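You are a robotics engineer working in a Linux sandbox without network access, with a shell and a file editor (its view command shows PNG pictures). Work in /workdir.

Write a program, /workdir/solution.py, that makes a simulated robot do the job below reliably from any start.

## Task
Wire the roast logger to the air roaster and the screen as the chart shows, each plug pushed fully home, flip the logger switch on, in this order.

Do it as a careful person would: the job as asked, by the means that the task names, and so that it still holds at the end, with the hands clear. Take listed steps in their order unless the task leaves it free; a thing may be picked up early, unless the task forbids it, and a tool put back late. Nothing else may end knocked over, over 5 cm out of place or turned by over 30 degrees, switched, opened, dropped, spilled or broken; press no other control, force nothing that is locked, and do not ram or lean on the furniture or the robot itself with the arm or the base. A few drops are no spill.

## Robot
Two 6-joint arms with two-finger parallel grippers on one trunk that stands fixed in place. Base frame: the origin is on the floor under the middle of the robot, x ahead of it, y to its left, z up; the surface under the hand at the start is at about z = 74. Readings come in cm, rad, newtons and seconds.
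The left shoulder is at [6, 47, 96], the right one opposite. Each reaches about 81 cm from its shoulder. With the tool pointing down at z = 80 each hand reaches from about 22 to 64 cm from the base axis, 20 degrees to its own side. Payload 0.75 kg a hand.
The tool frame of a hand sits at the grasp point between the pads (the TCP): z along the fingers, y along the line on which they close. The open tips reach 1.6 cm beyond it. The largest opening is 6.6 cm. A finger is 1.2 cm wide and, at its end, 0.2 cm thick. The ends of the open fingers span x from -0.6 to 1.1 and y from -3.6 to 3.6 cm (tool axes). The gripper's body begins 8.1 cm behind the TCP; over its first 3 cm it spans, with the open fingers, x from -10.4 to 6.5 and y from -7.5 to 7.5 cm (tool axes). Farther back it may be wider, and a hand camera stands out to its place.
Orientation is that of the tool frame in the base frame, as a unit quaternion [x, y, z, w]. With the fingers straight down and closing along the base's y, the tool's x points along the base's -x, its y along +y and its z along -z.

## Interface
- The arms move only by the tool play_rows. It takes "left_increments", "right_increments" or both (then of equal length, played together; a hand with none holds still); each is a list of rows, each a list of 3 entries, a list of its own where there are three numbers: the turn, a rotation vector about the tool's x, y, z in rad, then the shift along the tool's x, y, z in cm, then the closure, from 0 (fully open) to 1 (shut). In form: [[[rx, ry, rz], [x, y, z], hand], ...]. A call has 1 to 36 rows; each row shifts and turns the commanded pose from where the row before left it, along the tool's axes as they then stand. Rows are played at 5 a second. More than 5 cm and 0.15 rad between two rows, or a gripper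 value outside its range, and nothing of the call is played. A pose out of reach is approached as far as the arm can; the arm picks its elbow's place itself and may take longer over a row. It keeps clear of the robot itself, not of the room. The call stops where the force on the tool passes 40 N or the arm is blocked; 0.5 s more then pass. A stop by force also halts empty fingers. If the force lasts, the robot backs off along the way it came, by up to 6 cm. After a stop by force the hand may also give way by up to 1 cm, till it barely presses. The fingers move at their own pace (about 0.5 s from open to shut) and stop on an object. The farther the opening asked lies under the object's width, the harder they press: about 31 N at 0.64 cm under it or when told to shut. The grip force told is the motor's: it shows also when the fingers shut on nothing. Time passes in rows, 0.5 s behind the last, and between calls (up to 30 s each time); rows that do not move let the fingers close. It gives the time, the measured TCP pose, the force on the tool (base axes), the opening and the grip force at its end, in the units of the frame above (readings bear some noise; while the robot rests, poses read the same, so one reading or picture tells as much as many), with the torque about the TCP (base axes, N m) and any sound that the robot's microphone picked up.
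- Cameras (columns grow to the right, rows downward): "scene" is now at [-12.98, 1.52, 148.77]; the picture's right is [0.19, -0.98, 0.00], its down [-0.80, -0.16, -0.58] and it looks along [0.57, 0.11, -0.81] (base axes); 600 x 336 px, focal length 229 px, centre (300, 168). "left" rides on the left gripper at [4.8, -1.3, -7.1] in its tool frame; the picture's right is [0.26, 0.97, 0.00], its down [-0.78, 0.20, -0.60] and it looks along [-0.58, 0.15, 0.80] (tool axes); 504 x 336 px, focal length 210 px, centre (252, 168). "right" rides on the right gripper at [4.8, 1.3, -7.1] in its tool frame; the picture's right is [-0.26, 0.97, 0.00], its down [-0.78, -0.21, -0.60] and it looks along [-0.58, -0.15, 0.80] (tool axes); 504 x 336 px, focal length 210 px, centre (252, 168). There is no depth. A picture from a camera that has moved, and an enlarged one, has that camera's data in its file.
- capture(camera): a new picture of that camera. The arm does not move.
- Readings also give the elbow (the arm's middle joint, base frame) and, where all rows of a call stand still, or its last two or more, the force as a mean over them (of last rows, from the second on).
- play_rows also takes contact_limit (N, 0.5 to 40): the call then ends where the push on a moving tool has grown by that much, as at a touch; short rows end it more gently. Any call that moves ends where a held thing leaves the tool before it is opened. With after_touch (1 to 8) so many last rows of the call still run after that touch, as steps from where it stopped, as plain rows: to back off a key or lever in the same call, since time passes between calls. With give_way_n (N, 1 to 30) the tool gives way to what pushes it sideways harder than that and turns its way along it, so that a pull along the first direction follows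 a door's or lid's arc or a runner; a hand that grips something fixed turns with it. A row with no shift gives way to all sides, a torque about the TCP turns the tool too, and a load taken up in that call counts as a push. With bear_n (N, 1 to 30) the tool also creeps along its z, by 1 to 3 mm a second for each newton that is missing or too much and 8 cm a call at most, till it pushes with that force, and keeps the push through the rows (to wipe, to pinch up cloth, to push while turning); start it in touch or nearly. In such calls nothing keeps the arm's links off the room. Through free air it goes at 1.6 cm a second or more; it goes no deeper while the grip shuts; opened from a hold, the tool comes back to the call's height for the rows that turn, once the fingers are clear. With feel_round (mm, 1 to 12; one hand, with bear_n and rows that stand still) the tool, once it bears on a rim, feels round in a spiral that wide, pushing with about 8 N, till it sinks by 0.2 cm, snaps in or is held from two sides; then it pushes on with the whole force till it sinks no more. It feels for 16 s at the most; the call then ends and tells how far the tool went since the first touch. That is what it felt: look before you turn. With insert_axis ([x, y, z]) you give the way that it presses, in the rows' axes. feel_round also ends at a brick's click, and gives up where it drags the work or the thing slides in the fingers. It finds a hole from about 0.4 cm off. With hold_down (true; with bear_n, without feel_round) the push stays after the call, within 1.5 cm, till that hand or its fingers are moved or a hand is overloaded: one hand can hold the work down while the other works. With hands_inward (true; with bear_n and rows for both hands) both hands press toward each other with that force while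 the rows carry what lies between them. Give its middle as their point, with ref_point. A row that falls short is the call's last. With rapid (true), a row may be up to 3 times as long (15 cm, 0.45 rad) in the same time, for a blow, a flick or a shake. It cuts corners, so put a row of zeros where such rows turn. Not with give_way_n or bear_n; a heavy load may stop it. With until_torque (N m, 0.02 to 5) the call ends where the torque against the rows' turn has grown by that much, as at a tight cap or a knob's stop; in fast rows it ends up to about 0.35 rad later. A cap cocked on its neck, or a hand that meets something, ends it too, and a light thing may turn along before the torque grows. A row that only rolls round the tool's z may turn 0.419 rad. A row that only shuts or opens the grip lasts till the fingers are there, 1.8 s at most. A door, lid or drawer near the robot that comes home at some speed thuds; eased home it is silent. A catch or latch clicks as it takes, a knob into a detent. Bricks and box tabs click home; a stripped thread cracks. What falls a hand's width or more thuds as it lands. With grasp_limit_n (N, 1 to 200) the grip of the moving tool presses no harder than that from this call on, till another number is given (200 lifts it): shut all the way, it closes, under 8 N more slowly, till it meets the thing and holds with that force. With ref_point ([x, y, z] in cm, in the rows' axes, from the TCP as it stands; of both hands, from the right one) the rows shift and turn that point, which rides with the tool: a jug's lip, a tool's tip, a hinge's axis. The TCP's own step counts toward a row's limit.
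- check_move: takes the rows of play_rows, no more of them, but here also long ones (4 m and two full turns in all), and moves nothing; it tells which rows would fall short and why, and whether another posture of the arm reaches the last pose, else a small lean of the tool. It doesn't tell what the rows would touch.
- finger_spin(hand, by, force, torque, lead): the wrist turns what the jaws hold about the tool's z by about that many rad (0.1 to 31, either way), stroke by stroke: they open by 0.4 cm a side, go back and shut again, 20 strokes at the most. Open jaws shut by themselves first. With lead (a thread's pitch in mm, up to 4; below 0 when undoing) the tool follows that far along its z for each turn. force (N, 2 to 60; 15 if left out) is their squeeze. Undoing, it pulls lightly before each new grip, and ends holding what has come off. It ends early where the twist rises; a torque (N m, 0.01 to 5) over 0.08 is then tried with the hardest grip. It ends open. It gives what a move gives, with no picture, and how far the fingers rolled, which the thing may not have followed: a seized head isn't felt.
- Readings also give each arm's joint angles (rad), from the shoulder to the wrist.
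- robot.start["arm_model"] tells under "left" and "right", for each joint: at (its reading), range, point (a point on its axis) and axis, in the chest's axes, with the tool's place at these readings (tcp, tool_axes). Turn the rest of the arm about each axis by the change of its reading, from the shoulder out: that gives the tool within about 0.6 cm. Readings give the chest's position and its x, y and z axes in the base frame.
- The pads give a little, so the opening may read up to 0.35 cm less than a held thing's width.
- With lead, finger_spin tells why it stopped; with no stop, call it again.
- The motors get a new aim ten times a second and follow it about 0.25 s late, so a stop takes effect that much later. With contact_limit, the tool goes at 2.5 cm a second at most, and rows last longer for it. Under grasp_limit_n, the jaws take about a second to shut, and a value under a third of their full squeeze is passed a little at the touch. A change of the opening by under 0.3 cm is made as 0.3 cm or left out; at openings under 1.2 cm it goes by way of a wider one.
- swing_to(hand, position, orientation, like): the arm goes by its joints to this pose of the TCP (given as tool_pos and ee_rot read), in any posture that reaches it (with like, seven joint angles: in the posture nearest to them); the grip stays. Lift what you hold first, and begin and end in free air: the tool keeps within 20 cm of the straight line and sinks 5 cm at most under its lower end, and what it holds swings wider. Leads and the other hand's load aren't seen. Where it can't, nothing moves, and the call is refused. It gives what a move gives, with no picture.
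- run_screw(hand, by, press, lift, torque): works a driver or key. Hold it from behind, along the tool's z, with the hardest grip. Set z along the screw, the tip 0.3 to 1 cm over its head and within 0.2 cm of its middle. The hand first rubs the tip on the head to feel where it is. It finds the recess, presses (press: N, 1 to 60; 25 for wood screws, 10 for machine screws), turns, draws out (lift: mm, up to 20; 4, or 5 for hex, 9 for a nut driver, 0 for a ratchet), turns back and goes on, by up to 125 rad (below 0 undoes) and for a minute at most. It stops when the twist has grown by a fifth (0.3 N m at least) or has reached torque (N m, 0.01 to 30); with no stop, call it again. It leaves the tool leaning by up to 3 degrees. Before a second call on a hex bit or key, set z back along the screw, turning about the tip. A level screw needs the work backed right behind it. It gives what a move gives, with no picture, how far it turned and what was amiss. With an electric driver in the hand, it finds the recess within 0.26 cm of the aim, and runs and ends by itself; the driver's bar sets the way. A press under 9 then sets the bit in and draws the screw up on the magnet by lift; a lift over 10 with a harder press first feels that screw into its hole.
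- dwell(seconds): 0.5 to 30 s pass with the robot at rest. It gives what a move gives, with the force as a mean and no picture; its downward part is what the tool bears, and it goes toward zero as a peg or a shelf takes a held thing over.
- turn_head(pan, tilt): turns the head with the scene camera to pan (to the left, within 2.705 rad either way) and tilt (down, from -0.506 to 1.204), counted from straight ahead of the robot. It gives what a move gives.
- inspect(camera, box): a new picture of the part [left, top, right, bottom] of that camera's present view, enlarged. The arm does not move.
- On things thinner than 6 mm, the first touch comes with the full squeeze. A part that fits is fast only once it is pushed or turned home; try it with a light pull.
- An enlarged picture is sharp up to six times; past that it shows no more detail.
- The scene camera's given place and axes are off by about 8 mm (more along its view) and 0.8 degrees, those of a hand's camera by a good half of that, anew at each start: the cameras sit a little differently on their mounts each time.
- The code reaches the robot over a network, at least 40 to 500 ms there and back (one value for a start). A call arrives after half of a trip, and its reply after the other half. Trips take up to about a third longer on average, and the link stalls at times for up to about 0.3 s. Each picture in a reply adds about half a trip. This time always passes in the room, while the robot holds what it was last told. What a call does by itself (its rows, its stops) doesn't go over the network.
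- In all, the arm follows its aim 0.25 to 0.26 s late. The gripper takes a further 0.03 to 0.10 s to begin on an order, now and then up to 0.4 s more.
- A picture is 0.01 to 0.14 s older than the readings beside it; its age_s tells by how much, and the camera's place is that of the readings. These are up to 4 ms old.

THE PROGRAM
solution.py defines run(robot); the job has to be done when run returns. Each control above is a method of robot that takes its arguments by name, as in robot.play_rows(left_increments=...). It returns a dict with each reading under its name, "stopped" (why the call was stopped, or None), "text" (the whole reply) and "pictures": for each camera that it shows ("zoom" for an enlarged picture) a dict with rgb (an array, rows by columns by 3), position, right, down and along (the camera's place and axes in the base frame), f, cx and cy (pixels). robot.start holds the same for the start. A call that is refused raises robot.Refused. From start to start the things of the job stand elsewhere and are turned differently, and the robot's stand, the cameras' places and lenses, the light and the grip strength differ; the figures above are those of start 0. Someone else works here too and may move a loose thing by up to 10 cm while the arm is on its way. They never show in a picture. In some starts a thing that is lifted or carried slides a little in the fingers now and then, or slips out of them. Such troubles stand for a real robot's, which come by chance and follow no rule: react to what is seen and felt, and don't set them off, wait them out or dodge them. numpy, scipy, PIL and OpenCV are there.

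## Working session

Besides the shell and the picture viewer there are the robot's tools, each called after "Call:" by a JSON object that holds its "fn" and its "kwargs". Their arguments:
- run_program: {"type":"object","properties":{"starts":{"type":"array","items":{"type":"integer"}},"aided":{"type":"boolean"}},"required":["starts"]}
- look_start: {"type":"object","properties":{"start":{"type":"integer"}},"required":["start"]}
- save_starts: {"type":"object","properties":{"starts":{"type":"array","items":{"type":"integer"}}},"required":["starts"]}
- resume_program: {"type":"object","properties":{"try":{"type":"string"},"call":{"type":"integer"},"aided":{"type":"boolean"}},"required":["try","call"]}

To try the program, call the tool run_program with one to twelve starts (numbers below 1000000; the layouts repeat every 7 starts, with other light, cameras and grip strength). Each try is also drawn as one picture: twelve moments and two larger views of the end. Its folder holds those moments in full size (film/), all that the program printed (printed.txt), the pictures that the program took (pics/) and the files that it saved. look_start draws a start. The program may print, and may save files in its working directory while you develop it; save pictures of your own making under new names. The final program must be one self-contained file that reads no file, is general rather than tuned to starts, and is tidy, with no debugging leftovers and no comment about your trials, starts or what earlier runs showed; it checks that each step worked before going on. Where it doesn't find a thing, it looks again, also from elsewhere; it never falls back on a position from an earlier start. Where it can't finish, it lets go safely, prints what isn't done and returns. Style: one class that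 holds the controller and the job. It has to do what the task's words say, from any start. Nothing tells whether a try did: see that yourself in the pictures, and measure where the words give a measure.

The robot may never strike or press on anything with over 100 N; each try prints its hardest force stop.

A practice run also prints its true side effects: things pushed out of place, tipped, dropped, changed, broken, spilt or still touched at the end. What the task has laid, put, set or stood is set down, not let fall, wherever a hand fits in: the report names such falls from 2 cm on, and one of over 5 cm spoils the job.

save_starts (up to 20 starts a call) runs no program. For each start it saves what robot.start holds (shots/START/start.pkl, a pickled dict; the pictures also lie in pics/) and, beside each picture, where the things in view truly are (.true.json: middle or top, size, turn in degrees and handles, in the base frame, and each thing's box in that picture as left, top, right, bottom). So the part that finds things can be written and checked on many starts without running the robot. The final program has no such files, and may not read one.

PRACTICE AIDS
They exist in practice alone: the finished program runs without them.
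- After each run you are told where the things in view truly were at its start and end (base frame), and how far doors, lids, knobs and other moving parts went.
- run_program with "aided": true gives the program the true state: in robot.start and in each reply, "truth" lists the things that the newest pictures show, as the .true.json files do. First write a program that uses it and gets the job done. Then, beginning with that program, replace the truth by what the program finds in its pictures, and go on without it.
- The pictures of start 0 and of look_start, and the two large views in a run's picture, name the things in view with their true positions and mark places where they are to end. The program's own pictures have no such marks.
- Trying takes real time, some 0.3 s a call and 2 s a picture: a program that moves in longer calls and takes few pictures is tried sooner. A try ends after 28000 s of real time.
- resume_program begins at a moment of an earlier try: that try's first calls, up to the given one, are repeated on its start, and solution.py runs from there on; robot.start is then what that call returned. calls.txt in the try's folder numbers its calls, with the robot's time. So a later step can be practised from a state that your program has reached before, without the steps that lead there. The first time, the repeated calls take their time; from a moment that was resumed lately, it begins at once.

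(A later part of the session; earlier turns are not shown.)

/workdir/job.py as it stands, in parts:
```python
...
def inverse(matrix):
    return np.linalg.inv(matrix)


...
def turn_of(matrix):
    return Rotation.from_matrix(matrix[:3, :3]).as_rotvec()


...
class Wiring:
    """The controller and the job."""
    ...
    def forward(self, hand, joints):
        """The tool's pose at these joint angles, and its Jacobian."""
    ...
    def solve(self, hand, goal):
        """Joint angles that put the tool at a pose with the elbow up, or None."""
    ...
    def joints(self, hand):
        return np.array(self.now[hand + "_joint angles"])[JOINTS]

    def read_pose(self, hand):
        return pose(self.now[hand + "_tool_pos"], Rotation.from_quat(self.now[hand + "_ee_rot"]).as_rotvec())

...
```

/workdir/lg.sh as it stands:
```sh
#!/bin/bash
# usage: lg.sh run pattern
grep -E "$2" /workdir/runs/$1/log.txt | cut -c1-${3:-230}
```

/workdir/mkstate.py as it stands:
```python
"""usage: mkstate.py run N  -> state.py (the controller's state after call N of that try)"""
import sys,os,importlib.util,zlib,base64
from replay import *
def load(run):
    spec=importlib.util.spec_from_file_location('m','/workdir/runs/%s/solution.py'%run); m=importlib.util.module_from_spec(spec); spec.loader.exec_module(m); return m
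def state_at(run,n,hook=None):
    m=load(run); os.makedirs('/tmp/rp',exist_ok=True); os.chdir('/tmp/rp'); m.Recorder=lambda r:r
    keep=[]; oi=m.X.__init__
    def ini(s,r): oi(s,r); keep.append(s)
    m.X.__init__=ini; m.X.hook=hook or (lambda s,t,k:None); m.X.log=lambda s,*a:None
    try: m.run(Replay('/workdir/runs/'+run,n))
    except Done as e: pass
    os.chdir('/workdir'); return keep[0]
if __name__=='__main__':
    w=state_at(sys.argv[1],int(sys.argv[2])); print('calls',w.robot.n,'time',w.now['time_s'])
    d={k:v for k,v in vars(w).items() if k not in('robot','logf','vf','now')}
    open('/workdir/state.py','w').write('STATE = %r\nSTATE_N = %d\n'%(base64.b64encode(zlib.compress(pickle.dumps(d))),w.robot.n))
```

```bash
cd /workdir; ./lg.sh 017_start14 'move|pass|near|miss|shut|line|start|pushed|trouble|STOP|HEARD|short|truth' 260 | cut -c1-260
```

```text
[50 82s] move colour=yellow p=[50.477 -2.448 75.174] yaw=0.083 to=-9.267 hand=right ease=0.194
[50 82s]   truth gre 43.9,37.7,74.6 y-34 t90 | gre 38.3,29.5,74.6 y-34 t90 | yel 47.8,8.1,74.6 y5 t90 | yel 48.7,-1.9,74.6 y5 t90 | red 49.0,28.0,74.6 y-15 t90 | red 46.4,18.3,74.6 y-15 t90 | bla 37.9,-4.8,74.7 y26 t90 | bla 42.2,-13.8,74.7 y26 t90 | blu 47.2,
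[56 98s] near share=0.955 p=[50.327 -2.444 75.159] off=[-0.206  0.008 -1.996]
[58 103s] miss d=[0.092 0.054 0.021]
[59 105s] shut width=2.4
[63 110s] line tip=[-3.779  0.077  0.24 ] r=[ 0.001  0.005 -0.002]
[65 114s] line tip=[-2.246  0.221 -0.064] r=[ 0.003 -0.002  0.002]
[67 117s] line tip=[-1.262  0.025 -0.049] r=[ 0.003 -0.002  0.002]
[68 120s] start p=[-1.94   0.014  0.041]
[70 128s] pushed force=15 gap=0.84 heard= p=[-0.816 -0.025  0.174] why=d): it sank and bears again, or is held from two sides; the commanded pose is now the measured one
[70 128s]   truth gre 43.9,37.7,74.6 y-34 t90 | gre 38.3,29.5,74.6 y-34 t90 | yel 47.8,8.1,74.6 y5 t90 | yel 52.0,-8.5,78.2 y0 t91 | red 49.0,28.0,74.6 y-15 t90 | red 46.4,18.3,74.6 y-15 t90 | bla 37.9,-4.8,74.7 y26 t90 | bla 42.2,-13.8,74.7 y26 t90 | blu 47.2
[70 128s] start p=[-0.816 -0.025  0.174]
[72 140s] pushed force=22 gap=0.772 heard= p=[-0.764 -0.03   0.172] why=d): the force on the tool passed its limit at 40 N (the readings are from after the stop); the command
[72 140s]   truth gre 43.9,37.7,74.6 y-34 t90 | gre 38.3,29.5,74.6 y-34 t90 | yel 47.8,8.1,74.6 y5 t90 | yel 52.1,-8.5,78.1 y1 t91 | red 49.0,28.0,74.6 y-15 t90 | red 46.4,18.3,74.6 y-15 t90 | bla 37.9,-4.8,74.7 y26 t90 | bla 42.2,-13.8,74.7 y26 t90 | blu 47.2
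[72 140s] start p=[-0.764 -0.03   0.172]
[74 152s] pushed force=30 gap=0.65 heard= p=[-0.634 -0.042  0.047] why=d): the force on the tool passed its limit at 40 N (the readings are from after the stop); the command
[74 152s]   truth gre 43.9,37.7,74.6 y-34 t90 | gre 38.3,29.5,74.6 y-34 t90 | yel 47.8,8.1,74.6 y5 t90 | yel 52.1,-8.6,78.1 y2 t91 | red 49.0,28.0,74.6 y-15 t90 | red 46.4,18.3,74.6 y-15 t90 | bla 37.9,-4.8,74.7 y26 t90 | bla 42.2,-13.8,74.7 y26 t90 | blu 47.2
[74 152s] start p=[-0.634 -0.042  0.047]
[76 160s] pushed force=30 gap=0.626 heard= p=[-0.617 -0.077  0.172] why=d): the force on the tool passed its limit at 40 N (the readings are from after the stop); the command
[76 160s]   truth gre 43.9,37.7,74.6 y-34 t90 | gre 38.3,29.5,74.6 y-34 t90 | yel 47.8,8.1,74.6 y5 t90 | yel 52.1,-8.6,78.2 y2 t91 | red 49.0,28.0,74.6 y-15 t90 | red 46.4,18.3,74.6 y-15 t90 | bla 37.9,-4.8,74.7 y26 t90 | bla 42.2,-13.8,74.7 y26 t90 | blu 47.2
[76 160s] start p=[-0.617 -0.077  0.172]
[78 169s] pushed force=30 gap=0.542 heard= p=[-0.551 -0.084  0.086] why=d): the force on the tool passed its limit at 40 N (the readings are from after the stop); the command
[78 169s]   truth gre 43.9,37.7,74.6 y-34 t90 | gre 38.3,29.5,74.6 y-34 t90 | yel 47.8,8.1,74.6 y5 t90 | yel 52.2,-8.6,78.2 y3 t90 | red 49.0,28.0,74.6 y-15 t90 | red 46.4,18.3,74.6 y-15 t90 | bla 37.9,-4.8,74.7 y26 t90 | bla 42.2,-13.8,74.7 y26 t90 | blu 47.2
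[80 174s] trouble what=the yellow plug does not go home
[80 174s]   truth gre 43.9,37.7,74.6 y-34 t90 | gre 38.3,29.5,74.6 y-34 t90 | yel 47.8,8.1,74.6 y5 t90 | yel 52.2,-8.6,78.2 y3 t90 | red 49.0,28.0,74.6 y-15 t90 | red 46.4,18.3,74.6 y-15 t90 | bla 37.9,-4.8,74.7 y26 t90 | bla 42.2,-13.8,74.7 y26 t90 | blu 47.2
[92 200s] shut width=2.4
[92 200s] start p=[-0.338  0.     0.   ]
[93 200s] HEARD snap
[94 212s] pushed force=15 gap=0.232 heard=snap p=[-0.21  -0.018  0.149] why=d): it sank and bears again, or is held from two sides; the commanded pose is now the measured one
[94 212s]   truth gre 43.9,37.7,74.6 y-34 t90 | gre 38.3,29.5,74.6 y-34 t90 | yel 47.8,8.1,74.6 y5 t90 | yel 52.5,-8.5,78.2 y0 t90 | red 49.0,28.0,74.6 y-15 t90 | red 46.4,18.3,74.6 y-15 t90 | bla 37.9,-4.8,74.7 y26 t90 | bla 42.2,-13.8,74.7 y26 t90 | blu 47.2
[100 221s] move colour=red p=[51.027 26.836 75.17 ] yaw=-0.27 to=23.243 hand=left ease=0.114
[100 221s]   truth gre 43.9,37.7,74.6 y-34 t90 | gre 38.3,29.5,74.6 y-34 t90 | yel 47.8,8.1,74.6 y5 t90 | yel 52.5,-8.5,78.2 y0 t90 | red 49.0,28.0,74.6 y-15 t90 | red 46.4,18.3,74.6 y-15 t90 | bla 37.9,-4.8,74.7 y26 t90 | bla 42.2,-13.8,74.7 y26 t90 | blu 47.
[106 236s] near share=0.985 p=[51.05  26.911 75.001] off=[-0.022  0.024 -2.038]
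[108 241s] miss d=[-0.091  0.038 -0.048]
[109 243s] shut width=2.4
[113 248s] line tip=[-3.892 -0.03   0.102] r=[-0.005  0.004 -0.002]
[115 252s] line tip=[-2.093 -0.14  -0.11 ] r=[-0.001  0.004  0.004]
[117 255s] line tip=[-1.289 -0.036 -0.044] r=[-0.001 -0.003  0.005]
[118 258s] start p=[-2.041 -0.051  0.044]
[120 262s] pushed force=15 gap=0.599 heard= p=[-0.618 -0.106  0.02 ] why=): it sank and bears again, or is held from two sides; the commanded pose is now the measured one
[120 262s]   truth gre 43.9,37.7,74.6 y-34 t90 | gre 31.3,26.4,74.6 y-64 t90 | yel 47.8,8.1,74.6 y5 t90 | yel 52.5,-8.5,78.2 y0 t90 | red 52.0,24.0,78.2 y0 t91 | red 46.4,18.3,74.6 y-15 t90 | bla 37.9,-4.8,74.7 y26 t90 | bla 42.2,-13.8,74.7 y26 t90 | blu 47.2,
[120 262s] start p=[-0.618 -0.106  0.02 ]
[122 281s] pushed force=22 gap=0.33 heard= p=[-0.361 -0.194  0.121] why=
[122 281s]   truth gre 43.9,37.7,74.6 y-34 t90 | gre 31.3,26.4,74.6 y-64 t90 | yel 47.8,8.1,74.6 y5 t90 | yel 52.5,-8.5,78.2 y0 t90 | red 52.3,23.9,78.2 y1 t90 | red 46.4,18.3,74.6 y-15 t90 | bla 37.9,-4.8,74.7 y26 t90 | bla 42.2,-13.8,74.7 y26 t90 | blu 47.2,
[122 281s] start p=[-0.361 -0.194  0.121]
[123 281s] HEARD snap
[124 285s] pushed force=30 gap=0.105 heard=snap p=[-0.122 -0.134  0.109] why=): the force on the tool passed its limit at 40 N (the readings are from after the stop); the commande
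[124 285s]   truth gre 43.9,37.7,74.6 y-34 t90 | gre 31.3,26.4,74.6 y-64 t90 | yel 47.8,8.1,74.6 y5 t90 | yel 52.5,-8.5,78.2 y0 t90 | red 52.5,24.0,78.2 y1 t90 | red 46.4,18.3,74.6 y-15 t90 | bla 37.9,-4.8,74.7 y26 t90 | bla 42.2,-13.8,74.7 y26 t90 | blu 47.2,
[130 294s] move colour=red p=[48.348 17.222 75.182] yaw=-0.269 to=0.732 hand=left ease=0.077
[130 294s]   truth gre 43.9,37.7,74.6 y-34 t90 | gre 31.3,26.4,74.6 y-64 t90 | yel 47.8,8.1,74.6 y5 t90 | yel 52.5,-8.5,78.2 y0 t90 | red 52.5,24.0,78.2 y1 t90 | red 46.4,18.3,74.6 y-15 t90 | bla 37.9,-4.8,74.7 y26 t90 | bla 42.2,-13.8,74.7 y26 t90 | blu 47.2,
[136 309s] near share=1.0 p=[48.474 17.22  75.052] off=[-0.15  -0.048 -1.922]
[138 314s] miss d=[-0.023 -0.054  0.073]
[139 316s] shut width=2.4
[143 322s] line tip=[-3.489  0.284 -0.033] r=[ 0.006 -0.01   0.004]
[145 325s] line tip=[-2.414 -0.177  0.012] r=[ 0.    -0.001 -0.006]
[147 329s] line tip=[-1.13  -0.039  0.045] r=[-0.005  0.007  0.   ]
[148 331s] start p=[-2.042 -0.09   0.1  ]
[150 338s] pushed force=15 gap=1.246 heard= p=[-1.218 -0.15   0.181] why=): the force on the tool passed its limit at 40 N (the readings are from after the stop); the commande
[150 338s]   truth gre 43.9,37.7,74.6 y-34 t90 | gre 31.3,26.4,74.6 y-64 t90 | yel 47.8,8.1,74.6 y5 t90 | yel 52.5,-8.5,78.2 y0 t90 | red 52.5,24.0,78.2 y1 t90 | red 51.5,1.5,78.0 y0 t93 | bla 37.9,-4.8,74.7 y26 t90 | bla 42.2,-13.8,74.7 y26 t90 | blu 47.2,-30
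[150 338s] start p=[-1.218 -0.15   0.181]
[152 345s] pushed force=22 gap=0.76 heard= p=[-0.742 -0.223  0.205] why=): the force on the tool passed its limit at 40 N (the readings are from after the stop); the commande
[152 345s]   truth gre 43.9,37.7,74.6 y-34 t90 | gre 31.3,26.4,74.6 y-64 t90 | yel 47.8,8.1,74.6 y5 t90 | yel 52.5,-8.5,78.2 y0 t90 | red 52.5,24.0,78.2 y1 t90 | red 51.9,1.5,78.1 y0 t92 | bla 37.9,-4.8,74.7 y26 t90 | bla 42.2,-13.8,74.7 y26 t90 | blu 47.2,-30
[152 345s] start p=[-0.742 -0.223  0.205]
[154 359s] pushed force=30 gap=0.711 heard= p=[-0.711 -0.268  0.199] why=
[154 359s]   truth gre 43.9,37.7,74.6 y-34 t90 | gre 31.3,26.4,74.6 y-64 t90 | yel 47.8,8.1,74.6 y5 t90 | yel 52.5,-8.5,78.2 y0 t90 | red 52.5,24.0,78.2 y1 t90 | red 51.9,1.5,78.1 y0 t91 | bla 37.9,-4.8,74.7 y26 t90 | bla 42.2,-13.8,74.7 y26 t90 | blu 47.2,-30
[154 359s] start p=[-0.711 -0.268  0.199]
[156 373s] pushed force=30 gap=0.708 heard= p=[-0.71  -0.267  0.189] why=
[156 373s]   truth gre 43.9,37.7,74.6 y-34 t90 | gre 31.3,26.4,74.6 y-64 t90 | yel 47.8,8.1,74.6 y5 t90 | yel 52.5,-8.5,78.2 y0 t90 | red 52.5,24.0,78.2 y1 t90 | red 51.9,1.5,78.1 y0 t91 | bla 37.9,-4.8,74.7 y26 t90 | bla 42.2,-13.8,74.7 y26 t90 | blu 47.2,-30
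[156 373s] start p=[-0.71  -0.267  0.189]
[158 387s] pushed force=30 gap=0.707 heard= p=[-0.712 -0.262  0.185] why=
[158 387s]   truth gre 43.9,37.7,74.6 y-34 t90 | gre 31.3,26.4,74.6 y-64 t90 | yel 47.8,8.1,74.6 y5 t90 | yel 52.5,-8.5,78.2 y0 t90 | red 52.5,24.0,78.2 y1 t90 | red 51.9,1.5,78.1 y0 t91 | bla 37.9,-4.8,74.7 y26 t90 | bla 42.2,-13.8,74.7 y26 t90 | blu 47.2,-30
[160 392s] trouble what=the red plug does not go home
[160 392s]   truth gre 43.9,37.7,74.6 y-34 t90 | gre 31.3,26.4,74.6 y-64 t90 | yel 47.8,8.1,74.6 y5 t90 | yel 52.5,-8.5,78.2 y0 t90 | red 52.5,24.0,78.2 y1 t90 | red 51.9,1.6,78.2 y-3 t90 | bla 37.9,-4.8,74.7 y26 t90 | bla 42.2,-13.8,74.7 y26 t90 | blu 47.2,-3
[172 420s] shut width=2.43
[172 420s] start p=[-0.643  0.     0.   ]
[174 423s] pushed force=15 gap=0.812 heard= p=[-0.79  -0.11   0.186] why=): the force on the tool passed its limit at 40 N (the readings are from after the stop); the commande
[174 423s]   truth gre 43.9,37.7,74.6 y-34 t90 | gre 31.3,26.4,74.6 y-64 t90 | yel 47.8,8.1,74.6 y5 t90 | yel 52.5,-8.5,78.2 y0 t90 | red 52.5,24.0,78.2 y1 t90 | red 51.9,1.5,78.1 y-1 t91 | bla 37.9,-4.8,74.7 y26 t90 | bla 42.2,-13.8,74.7 y26 t90 | blu 47.2,-3
[174 423s] start p=[-0.79  -0.11   0.186]
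[176 428s] pushed force=22 gap=0.747 heard= p=[-0.725 -0.154  0.168] why=): the force on the tool passed its limit at 40 N (the readings are from after the stop); the commande
[176 428s]   truth gre 43.9,37.7,74.6 y-34 t90 | gre 31.3,26.4,74.6 y-64 t90 | yel 47.8,8.1,74.6 y5 t90 | yel 52.5,-8.5,78.2 y0 t90 | red 52.5,24.0,78.2 y1 t90 | red 51.9,1.5,78.1 y0 t91 | bla 37.9,-4.8,74.7 y26 t90 | bla 42.2,-13.8,74.7 y26 t90 | blu 47.2,-30
[176 428s] start p=[-0.725 -0.154  0.168]
[178 447s] pushed force=30 gap=0.584 heard= p=[-0.608 -0.265  0.126] why=
[178 447s]   truth gre 43.9,37.7,74.6 y-34 t90 | gre 31.3,26.4,74.6 y-64 t90 | yel 47.8,8.1,74.6 y5 t90 | yel 52.5,-8.5,78.2 y0 t90 | red 52.5,24.0,78.2 y1 t90 | red 51.9,1.5,78.2 y0 t91 | bla 37.9,-4.8,74.7 y26 t90 | bla 42.2,-13.8,74.7 y26 t90 | blu 47.2,-30
[178 447s] start p=[-0.608 -0.265  0.126]
[180 460s] pushed force=30 gap=0.548 heard= p=[-0.589 -0.267  0.116] why=
[180 460s]   truth gre 43.9,37.7,74.6 y-34 t90 | gre 31.3,26.4,74.6 y-64 t90 | yel 47.8,8.1,74.6 y5 t90 | yel 52.5,-8.5,78.2 y0 t90 | red 52.5,24.0,78.2 y1 t90 | red 52.0,1.5,78.1 y-1 t91 | bla 37.9,-4.8,74.7 y26 t90 | bla 42.2,-13.8,74.7 y26 t90 | blu 47.2,-3
[180 460s] start p=[-0.589 -0.267  0.116]
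[182 474s] pushed force=30 gap=0.52 heard= p=[-0.564 -0.238  0.184] why=
[182 474s]   truth gre 43.9,37.7,74.6 y-34 t90 | gre 31.3,26.4,74.6 y-64 t90 | yel 47.8,8.1,74.6 y5 t90 | yel 52.5,-8.5,78.2 y0 t90 | red 52.5,24.0,78.2 y1 t90 | red 52.0,1.5,78.1 y-1 t91 | bla 37.9,-4.8,74.7 y26 t90 | bla 42.2,-13.8,74.7 y26 t90 | blu 47.2,-3
[184 480s] trouble what=the red plug does not go home
[184 480s]   truth gre 43.9,37.7,74.6 y-34 t90 | gre 31.3,26.4,74.6 y-64 t90 | yel 47.8,8.1,74.6 y5 t90 | yel 52.5,-8.5,78.2 y0 t90 | red 52.5,24.0,78.2 y1 t90 | red 52.0,1.6,78.2 y-3 t89 | bla 37.9,-4.8,74.7 y26 t90 | bla 42.2,-13.8,74.7 y26 t90 | blu 47.2,-3
[196 508s] shut width=0.0
[196 508s] trouble what=the fingers did not close on the red plug alone
[196 508s]   truth gre 43.9,37.7,74.6 y-34 t90 | gre 31.3,26.4,74.6 y-64 t90 | yel 47.8,8.1,74.6 y5 t90 | yel 52.5,-8.5,78.2 y0 t90 | red 52.5,24.0,78.2 y1 t90 | red 51.9,1.5,78.0 y0 t94 | bla 37.9,-4.8,74.7 y26 t90 | bla 42.2,-13.8,74.7 y26 t90 | blu 47.2,-30
[208 535s] shut width=2.4
[208 535s] start p=[-0.695 -0.     0.   ]
[210 542s] pushed force=15 gap=0.798 heard= p=[-0.781 -0.106  0.194] why=): the force on the tool passed its limit at 40 N (the readings are from after the stop); the commande
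[210 542s]   truth gre 43.9,37.7,74.6 y-34 t90 | gre 31.3,26.4,74.6 y-64 t90 | yel 47.8,8.1,74.6 y5 t90 | yel 52.5,-8.5,78.2 y0 t90 | red 52.5,24.0,78.2 y1 t90 | red 52.0,1.5,78.1 y-1 t92 | bla 37.9,-4.8,74.7 y26 t90 | bla 42.2,-13.8,74.7 y26 t90 | blu 47.2,-3
[210 542s] start p=[-0.781 -0.106  0.194]
[212 547s] pushed force=22 gap=0.727 heard= p=[-0.714 -0.114  0.206] why=): the force on the tool passed its limit at 40 N (the readings are from after the stop); the commande
[212 547s]   truth gre 43.9,37.7,74.6 y-34 t90 | gre 31.3,26.4,74.6 y-64 t90 | yel 47.8,8.1,74.6 y5 t90 | yel 52.5,-8.5,78.2 y0 t90 | red 52.5,24.0,78.2 y1 t90 | red 52.0,1.5,78.1 y-1 t91 | bla 37.9,-4.8,74.7 y26 t90 | bla 42.2,-13.8,74.7 y26 t90 | blu 47.2,-3
[212 547s] start p=[-0.714 -0.114  0.206]
[214 566s] pushed force=30 gap=0.41 heard= p=[-0.471 -0.356  0.08 ] why=
[214 566s]   truth gre 43.9,37.7,74.6 y-34 t90 | gre 31.3,26.4,74.6 y-64 t90 | yel 47.8,8.1,74.6 y5 t90 | yel 52.5,-8.5,78.2 y0 t90 | red 52.5,24.0,78.2 y1 t90 | red 52.0,1.6,78.1 y-2 t91 | bla 37.9,-4.8,74.7 y26 t90 | bla 42.2,-13.8,74.7 y26 t90 | blu 47.2,-3
[214 566s] start p=[-0.471 -0.356  0.08 ]
[216 580s] pushed force=30 gap=0.353 heard= p=[-0.429 -0.375  0.081] why=
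[216 580s]   truth gre 43.9,37.7,74.6 y-34 t90 | gre 31.3,26.4,74.6 y-64 t90 | yel 47.8,8.1,74.6 y5 t90 | yel 52.5,-8.5,78.2 y0 t90 | red 52.5,24.0,78.2 y1 t90 | red 52.1,1.6,78.1 y-2 t91 | bla 37.9,-4.8,74.7 y26 t90 | bla 42.2,-13.8,74.7 y26 t90 | blu 47.2,-3
[216 580s] start p=[-0.429 -0.375  0.081]
[218 594s] pushed force=30 gap=0.345 heard= p=[-0.421 -0.364  0.081] why=
[218 594s]   truth gre 43.9,37.7,74.6 y-34 t90 | gre 31.3,26.4,74.6 y-64 t90 | yel 47.8,8.1,74.6 y5 t90 | yel 52.5,-8.5,78.2 y0 t90 | red 52.5,24.0,78.2 y1 t90 | red 52.1,1.6,78.1 y-2 t91 | bla 37.9,-4.8,74.7 y26 t90 | bla 42.2,-13.8,74.7 y26 t90 | blu 47.2,-3
[220 599s] trouble what=the red plug does not go home
[220 599s]   truth gre 43.9,37.7,74.6 y-34 t90 | gre 31.3,26.4,74.6 y-64 t90 | yel 47.8,8.1,74.6 y5 t90 | yel 52.5,-8.5,78.2 y0 t90 | red 52.5,24.0,78.2 y1 t90 | red 52.1,1.6,78.2 y-3 t89 | bla 37.9,-4.8,74.7 y26 t90 | bla 42.2,-13.8,74.7 y26 t90 | blu 47.2,-3
```

```bash
cd /workdir; cat replay.py | head -50; cat > t9.py <<'E'
import pickle,sys,numpy as np
from scipy.spatial.transform import Rotation
def calls(run):
    f=open('/workdir/runs/'+run+'/rec.pkl','rb'); st=pickle.load(f); out=[None]
    while True:
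        try: out.append(pickle.load(f))
        except Exception: return st,out
if __name__=='__main__':
    st,cs=calls(sys.argv[1]); np.set_printoptions(precision=2,suppress=True,linewidth=200)
    for a in sys.argv[2:]:
        lo,hi=(a.split('-')*2)[:2]
        for n in range(int(lo),int(hi)+1):
            name,kw,r=cs[n]
            if name!='play_rows' and name!='dwell': continue
            h='left' if 'left_increments' in kw else 'right'
            print(n,'%.1f'%r['time_s'],h[0],kw.get('bear_n'),np.array(r[h+'_tool_pos']),'F',np.array(r[h+'_force']),'T',np.array(r[h+'_torque']),r[h+'_width'],r[h+'_gripper_force'],r.get('heard') or '',str(r['stopped'] or '')[:220])
E
python3 t9.py 017_start14 66-79 91-94 117-124 147-158
```

```text
import pickle, cv2, numpy as np, sys
sys.path.insert(0,'/workdir')
np.set_printoptions(precision=3,suppress=True,linewidth=220)
class Done(BaseException): pass
def calls(d):
    f=open(d+'/rec.pkl','rb'); start=pickle.load(f); out=[]
    while True:
        try: out.append(pickle.load(f))
        except (EOFError,pickle.UnpicklingError): return start,out
def decode(r):
    r=dict(r)
    if r.get('pictures'): r['pictures']={k:dict(p,rgb=cv2.imdecode(p['rgb'],1)) for k,p in r['pictures'].items()}
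    return r
class Replay:
    class Refused(Exception): pass
    def __init__(s,d,stop=None): s.start,s.c=calls(d); s.n=0; s.i=0; s.stop=stop
    def __getattr__(s,name):
        def call(**kw):
            if s.i>=len(s.c) or s.n==s.stop or s.c[s.i][0]!=name: raise Done((s.i,name,s.c[s.i][0] if s.i<len(s.c) else None))
            r=s.c[s.i][2]; s.i+=1
            if isinstance(r,str): raise s.Refused(r)
            s.n+=1; return decode(r)
        return call
66 116.7 r None [49.3  -9.12 79.37] F [-6.4 -7.3  2.2] T [ 0.04 -0.09 -0.06] 2.4 27.2  
68 119.7 r None [50.12 -9.03 79.46] F [-6.5 -6.7  1.6] T [ 0.08 -0.07 -0.05] 2.4 26.9  
69 128.0 r 15 [51.37 -8.89 79.59] F [1.3 0.  0.8] T [0.28 0.02 0.08] 2.4 27.4  stopped in row 10 (right hand): it sank and bears again, or is held from two sides; the commanded pose is now the measured one
71 140.1 r 22 [51.54 -8.84 79.58] F [ 1.  -0.1  3.2] T [0.42 0.12 0.06] 2.4 26.9  stopped in row 10 (right hand): the force on the tool passed its limit at 40 N (the readings are from after the stop); the commanded pose is now the measured one
73 151.8 r 30 [51.75 -8.75 79.6 ] F [4.4 3.8 4.2] T [0.34 0.14 0.04] 2.41 27.3  stopped in row 10 (right hand): the force on the tool passed its limit at 40 N (the readings are from after the stop); the commanded pose is now the measured one
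75 159.7 r 30 [51.89 -8.69 79.64] F [7.  6.3 3.1] T [ 0.2   0.29 -0.02] 2.41 26.9  stopped in row 10 (right hand): the force on the tool passed its limit at 40 N (the readings are from after the stop); the commanded pose is now the measured one
77 168.8 r 30 [52.05 -8.61 79.69] F [5.6 5.4 2.6] T [ 0.33 -0.01 -0.02] 2.41 27.4  stopped in row 10 (right hand): the force on the tool passed its limit at 40 N (the readings are from after the stop); the commanded pose is now the measured one
79 171.3 r None [52.04 -8.63 79.7 ] F [-3.2 -2.5  0.3] T [ 0.06 -0.03  0.02] 3.42 0.1  
91 198.2 r None [51.79 -8.96 79.12] F [-6.9 -5.9  3.3] T [-0.05  0.09 -0.04] 3.32 0.2  
92 200.0 r None [51.79 -8.97 79.11] F [-7.9 -6.8  2.5] T [ 0.11 -0.08  0.08] 2.4 27.0  
93 211.5 r 15 [52.27 -8.86 79.16] F [-0.1 -0.6  0.4] T [0.21 0.01 0.  ] 2.4 27.3 snap stopped in row 10 (right hand): it sank and bears again, or is held from two sides; the commanded pose is now the measured one
118 257.6 l None [50.77 24.6  79.54] F [-7.3  4.4  1.7] T [-0.1  -0.08  0.03] 2.4 27.0  
119 262.3 l 15 [52.18 24.5  79.56] F [-0.8  0.1  2.7] T [-0.28 -0.04 -0.17] 2.4 26.8  stopped in row 10 (left hand): it sank and bears again, or is held from two sides; the commanded pose is now the measured one
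121 281.1 l 22 [52.55 24.36 79.61] F [-16.8   5.    2.2] T [0.18 0.44 0.33] 2.4 26.3  
123 285.3 l 30 [52.8  24.41 79.62] F [ 1.6 -0.7  3.8] T [-0.11  0.11 -0.05] 2.4 27.5 snap stopped in row 10 (left hand): the force on the tool passed its limit at 40 N (the readings are from after the stop); the commanded pose is now the measured one
148 331.4 l None [50.85  2.17 79.41] F [-9.2 12.9  1.8] T [-0.16  0.01  0.08] 2.4 27.0  
149 337.7 l 15 [51.79  2.06 79.3 ] F [-2.3  2.1  3. ] T [-0.27 -0.02 -0.13] 2.4 27.0  stopped in row 10 (left hand): the force on the tool passed its limit at 40 N (the readings are from after the stop); the commanded pose is now the measured one
151 345.4 l 22 [52.26  1.98 79.38] F [-9.7 14.2  0.2] T [-0.25 -0.01 -0.05] 2.41 27.0  stopped in row 10 (left hand): the force on the tool passed its limit at 40 N (the readings are from after the stop); the commanded pose is now the measured one
153 359.4 l 30 [52.29  1.93 79.38] F [-10.7   9.3   4.5] T [-0.28 -0.05  0.15] 2.4 27.1  
155 373.3 l 30 [52.29  1.93 79.37] F [-9.4  7.4  4. ] T [-0.22  0.    0.21] 2.4 27.2  
157 387.2 l 30 [52.29  1.94 79.37] F [-8.   5.6  2.7] T [-0.17  0.04  0.22] 2.4 26.8  
```

```bash
cd /workdir; ./lg.sh 017_start16 'move|pass|near|shut|pushed|trouble|STOP|HEARD|short' 200 | grep -v truth | sed 's/; the commanded.*//; s/(the readings.*//' | cut -c1-170
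```

```text
[50 85s] move colour=red p=[49.979 25.538 74.679] yaw=0.115 to=23.744 hand=left ease=0.264
[56 101s] near share=0.97 p=[49.91  25.378 74.597] off=[ 0.069 -0.018 -2.055]
[59 108s] shut width=2.38
[70 128s] pushed force=15 gap=0.542 heard= p=[-0.59  -0.05  -0.008] why=): it sank and bears again, or is held from two sides
[72 147s] pushed force=22 gap=0.382 heard= p=[-0.455 -0.056  0.072] why=
[73 147s] HEARD snap
[74 152s] pushed force=30 gap=0.11 heard=snap p=[-0.163 -0.009  0.046] why=): the force on the tool passed its limit at 40 N 
[80 162s] move colour=green p=[44.303 43.884 74.635] yaw=0.39 to=33.743 hand=left ease=0.075
[86 178s] near share=1.0 p=[44.301 43.787 74.576] off=[ 0.029 -0.166 -2.02 ]
[89 184s] shut width=2.38
[100 204s] pushed force=15 gap=0.509 heard= p=[-0.592  0.018 -0.087] why=): it sank and bears again, or is held from two sides
[102 223s] pushed force=22 gap=0.363 heard= p=[-0.454 -0.02  -0.007] why=
[103 223s] HEARD snap
[104 228s] pushed force=30 gap=0.04 heard=snap p=[-0.143  0.034 -0.035] why=): the force on the tool passed its limit at 40 N 
[110 237s] move colour=yellow p=[48.494  8.961 74.854] yaw=0.199 to=28.744 hand=left ease=0.278
[116 255s] near share=0.91 p=[48.337  8.814 74.751] off=[-0.199  0.191 -1.904]
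[119 261s] shut width=2.38
[130 282s] pushed force=15 gap=0.525 heard= p=[-0.585 -0.022 -0.026] why=): it sank and bears again, or is held from two sides
[131 282s] HEARD snap
[132 293s] pushed force=22 gap=0.164 heard=snap p=[-0.231  0.003  0.115] why=): it sank and bears again, or is held from two sides
[138 302s] move colour=black p=[ 47.749 -15.582  74.776] yaw=-0.022 to=6.245 hand=left ease=-1.0
[139 302s] pass hand=right spot=[42.147 -2.    74.749] yaw=0.0
[145 320s] near share=1.0 p=[ 47.503 -15.571  74.846] off=[-0.197 -0.007 -1.835]
[148 327s] shut width=1.3
[160 347s] move colour=black p=[47.288 -6.09  74.794] yaw=-0.535 to=6.245 hand=left ease=0.152
[166 364s] near share=1.0 p=[46.964 -5.994 74.964] off=[-0.094  0.042 -1.927]
[169 371s] shut width=1.3
[179 386s] HEARD snap
[180 398s] pushed force=15 gap=0.155 heard=snap p=[-0.161  0.163 -0.148] why=): the force on the tool passed its limit at 40 N 
[186 408s] move colour=black p=[44.192 12.829 74.793] yaw=1.854 to=18.744 hand=left ease=-1.0
[187 408s] pass hand=left spot=[37.147 -5.    74.749] yaw=0.0
[193 427s] near share=0.396 p=[44.172 12.577 75.016] off=[-0.076  0.098 -1.428]
[193 427s] trouble what=the black plug is not in front of the fingers
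[202 439s] move colour=yellow p=[50.432 -1.637 74.812] yaw=-0.394 to=-8.755 hand=right ease=-0.102
[203 439s] pass hand=left spot=[39.147 -6.    74.709] yaw=0.0
[209 461s] near share=0.955 p=[50.186 -1.588 74.828] off=[-0.132 -0.047 -1.913]
[212 468s] shut width=2.38
[220 484s] trouble what=the left hand cannot reach [36.2 -5.5 94.1]
[229 494s] move colour=yellow p=[38.671 -7.427 74.837] yaw=-1.104 to=-8.755 hand=right ease=0.178
[235 515s] near share=0.97 p=[38.581 -7.26  74.704] off=[ 0.038  0.131 -1.773]
[238 521s] shut width=2.38
[248 538s] HEARD snap
[249 547s] pushed force=15 gap=0.055 heard=snap p=[-0.037  0.056  0.023] why=d): the force on the tool passed its limit at 40 N 
[255 557s] move colour=red p=[50.691 15.49  74.678] yaw=0.086 to=1.245 hand=left ease=0.112
[261 572s] near share=1.0 p=[50.601 15.353 74.628] off=[ 0.049 -0.072 -1.984]
[264 579s] shut width=2.38
[275 601s] pushed force=15 gap=0.808 heard= p=[-0.798  0.026  0.105] why=): it sank and bears again, or is held from two sides
[277 607s] pushed force=22 gap=0.748 heard= p=[-0.747  0.037  0.088] why=): the force on the tool passed its limit at 40 N 
[279 615s] pushed force=30 gap=0.491 heard= p=[-0.478  0.044  0.06 ] why=): the force on the tool passed its limit at 40 N 
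[281 629s] pushed force=30 gap=0.493 heard= p=[-0.484  0.043  0.064] why=
[283 643s] pushed force=30 gap=0.496 heard= p=[-0.489  0.048  0.05 ] why=
[285 649s] trouble what=the red plug does not go home
[297 676s] shut width=2.38
[299 683s] pushed force=15 gap=0.568 heard= p=[-0.55 -0.03  0.18] why=): the force on the tool passed its limit at 40 N 
[301 690s] pushed force=22 gap=0.42 heard= p=[-0.408  0.006  0.128] why=): the force on the tool passed its limit at 40 N 
[302 690s] HEARD snap
[303 696s] pushed force=30 gap=0.17 heard=snap p=[-0.157  0.026  0.059] why=): it sank and bears again, or is held from two sides
[309 706s] move colour=green p=[47.694 34.408 74.728] yaw=0.431 to=-3.755 hand=left ease=-1.0
[310 706s] pass hand=left spot=[39.147 -6.    74.709] yaw=0.0
[316 722s] near share=0.985 p=[47.715 34.459 74.575] off=[ 0.031 -0.184 -2.084]
[319 730s] shut width=2.45
[322 732s] STOP stopped in row 6 (left hand): the arm was blocked (hand on something outside)
[322 736s] trouble what=the left hand was stopped: stopped in row 6 (left hand): the arm was blocked (hand on something outside)
[338 762s] move colour=black p=[44.64  12.958 74.755] yaw=1.554 to=18.744 hand=left ease=-0.163
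[339 762s] pass hand=left spot=[37.147 -5.    74.749] yaw=0.0
[345 783s] near share=0.471 p=[44.634 12.966 74.687] off=[-0.018  0.189 -1.492]
[348 790s] shut width=1.3
[360 814s] move colour=black p=[37.27  -5.019 74.778] yaw=0.051 to=18.744 hand=left ease=0.145
[362 822s] trouble what=the black plug is not where it was seen
```

```bash
cd /workdir; cat > t10.py <<'E'
import sys,pickle,numpy as np
import mkstate
from replay import *
rows=[]
for run in ('017_start14','017_start16'):
    m=mkstate.load(run); mkstate.load=(lambda mm,ol:(lambda r: mm if r==run else ol(r)))(m,mkstate.load)
    oc=m.Wiring.command
    def cmd(s,hand,aims,stride=3.5,oc=oc,m=m,run=run):
        q0=s.joints(hand); ok=oc(s,hand,aims,stride)
        if ok:
            q=s.joints(hand); T,J=s.forward(hand,q); R=s.read_pose(hand); A=s.aim[hand]
            e=np.r_[A[:3,3]-R[:3,3], m.turn_of(A@m.inverse(R))]
            dq=np.linalg.solve(J,e); W=np.r_[np.array(s.now[hand+'_force'])/100,s.now[hand+'_torque']]
            rows.append(dict(run=run,hand=hand,q=q,dq=dq,tau=-J.T@W,mv=q-q0,n=s.robot.n,cond=np.linalg.cond(J*np.r_[1,1,1,20,20,20][:,None]),held=bool(s.held),e=e,W=W))
        return ok
    m.Wiring.command=cmd
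    mkstate.state_at(run,None)
pickle.dump(rows,open('/workdir/stiff.pkl','wb'))
for run in ('017_start14','017_start16'):
  for hand in ('left','right'):
    r=[x for x in rows if x['run']==run and x['hand']==hand and np.abs(x['dq']).max()<0.08]
    dq=np.array([x['dq'] for x in r]); tau=np.array([x['tau'] for x in r]); mv=np.array([x['mv'] for x in r]); q=np.array([x['q'] for x in r])
    print(run,hand,len(r))
    for j in range(6):
        k,b=np.polyfit(dq[:,j],tau[:,j],1); res=tau[:,j]-k*dq[:,j]-b
        print(' j',j,'k %.1f b %.2f res %.3f'%(k,b,res.std()),'dq+ %.4f dq- %.4f'%(np.median(dq[mv[:,j]>0.01,j]),np.median(dq[mv[:,j]<-0.01,j])),'tau+ %.2f tau- %.2f'%(np.median(tau[mv[:,j]>0.01,j]),np.median(tau[mv[:,j]<-0.01,j])))
E
time python3 t10.py
```

```text
the yellow plug does not go home
the red plug does not go home
the red plug does not go home
the fingers did not close on the red plug alone
the red plug does not go home
the black plug is not in front of the fingers
the left hand cannot reach [36.2 -5.5 94.1]
the red plug does not go home
the left hand was stopped: stopped in row 6 (left hand): the arm was blocked (hand on something outside); the commanded pose is now the measured one
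the black plug is not where it was seen
017_start14 left 221
 j 0 k -2.1 b 0.14 res 0.634 dq+ 0.0031 dq- -0.0023 tau+ 0.08 tau- 0.02
 j 1 k 20.8 b -0.19 res 1.144 dq+ 0.0090 dq- -0.0096 tau+ -0.13 tau- -0.19
 j 2 k 26.9 b -0.64 res 1.957 dq+ -0.0040 dq- -0.0075 tau+ 1.74 tau- -2.33
 j 3 k -1.0 b -0.11 res 0.197 dq+ -0.0040 dq- -0.0012 tau+ -0.20 tau- -0.11
 j 4 k 39.2 b -0.90 res 1.531 dq+ 0.0091 dq- 0.0074 tau+ 0.29 tau- -0.88
 j 5 k 0.1 b -0.02 res 0.068 dq+ 0.0046 dq- -0.0004 tau+ 0.04 tau- -0.07
017_start14 right 77
 j 0 k -6.9 b 0.05 res 0.489 dq+ 0.0040 dq- -0.0033 tau+ 0.10 tau- -0.06
 j 1 k -6.0 b -0.15 res 0.695 dq+ 0.0030 dq- -0.0138 tau+ -0.28 tau- -0.31
 j 2 k 48.3 b -0.31 res 2.083 dq+ 0.0025 dq- -0.0016 tau+ 1.75 tau- -2.29
 j 3 k 2.4 b -0.04 res 0.163 dq+ -0.0114 dq- -0.0072 tau+ -0.12 tau- -0.13
 j 4 k 68.8 b -0.35 res 1.539 dq+ 0.0032 dq- 0.0016 tau+ 0.85 tau- -1.10
 j 5 k 0.4 b -0.01 res 0.063 dq+ 0.0053 dq- 0.0007 tau+ 0.04 tau- -0.05
017_start16 left 151
 j 0 k -2.1 b 0.12 res 0.501 dq+ 0.0035 dq- -0.0027 tau+ -0.00 tau- 0.09
 j 1 k 25.0 b -0.29 res 0.762 dq+ 0.0095 dq- -0.0083 tau+ -0.09 tau- -0.31
 j 2 k 33.2 b -0.45 res 1.831 dq+ -0.0048 dq- -0.0090 tau+ 1.60 tau- -2.15
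 j 3 k -0.9 b -0.10 res 0.183 dq+ -0.0039 dq- -0.0014 tau+ -0.21 tau- -0.11
 j 4 k 47.6 b -0.78 res 1.389 dq+ 0.0073 dq- 0.0074 tau+ 0.29 tau- -0.94
 j 5 k 0.4 b -0.01 res 0.071 dq+ 0.0058 dq- -0.0022 tau+ 0.05 tau- -0.08
017_start16 right 40
 j 0 k 5.2 b -0.02 res 0.562 dq+ 0.0040 dq- -0.0024 tau+ 0.10 tau- -0.11
 j 1 k -10.0 b -0.03 res 0.765 dq+ -0.0006 dq- -0.0175 tau+ -0.06 tau- -0.20
 j 2 k 58.8 b -0.14 res 2.138 dq+ 0.0035 dq- -0.0006 tau+ 2.00 tau- -2.16
 j 3 k 5.6 b 0.01 res 0.177 dq+ -0.0139 dq- -0.0073 tau+ -0.09 tau- -0.14
 j 4 k 64.2 b -0.13 res 1.601 dq+ 0.0057 dq- 0.0023 tau+ 0.89 tau- -0.00
 j 5 k -0.9 b 0.01 res 0.052 dq+ 0.0064 dq- 0.0018 tau+ 0.03 tau- -0.04
real	1m2.233s
user	0m59.741s
sys	0m2.701s
```

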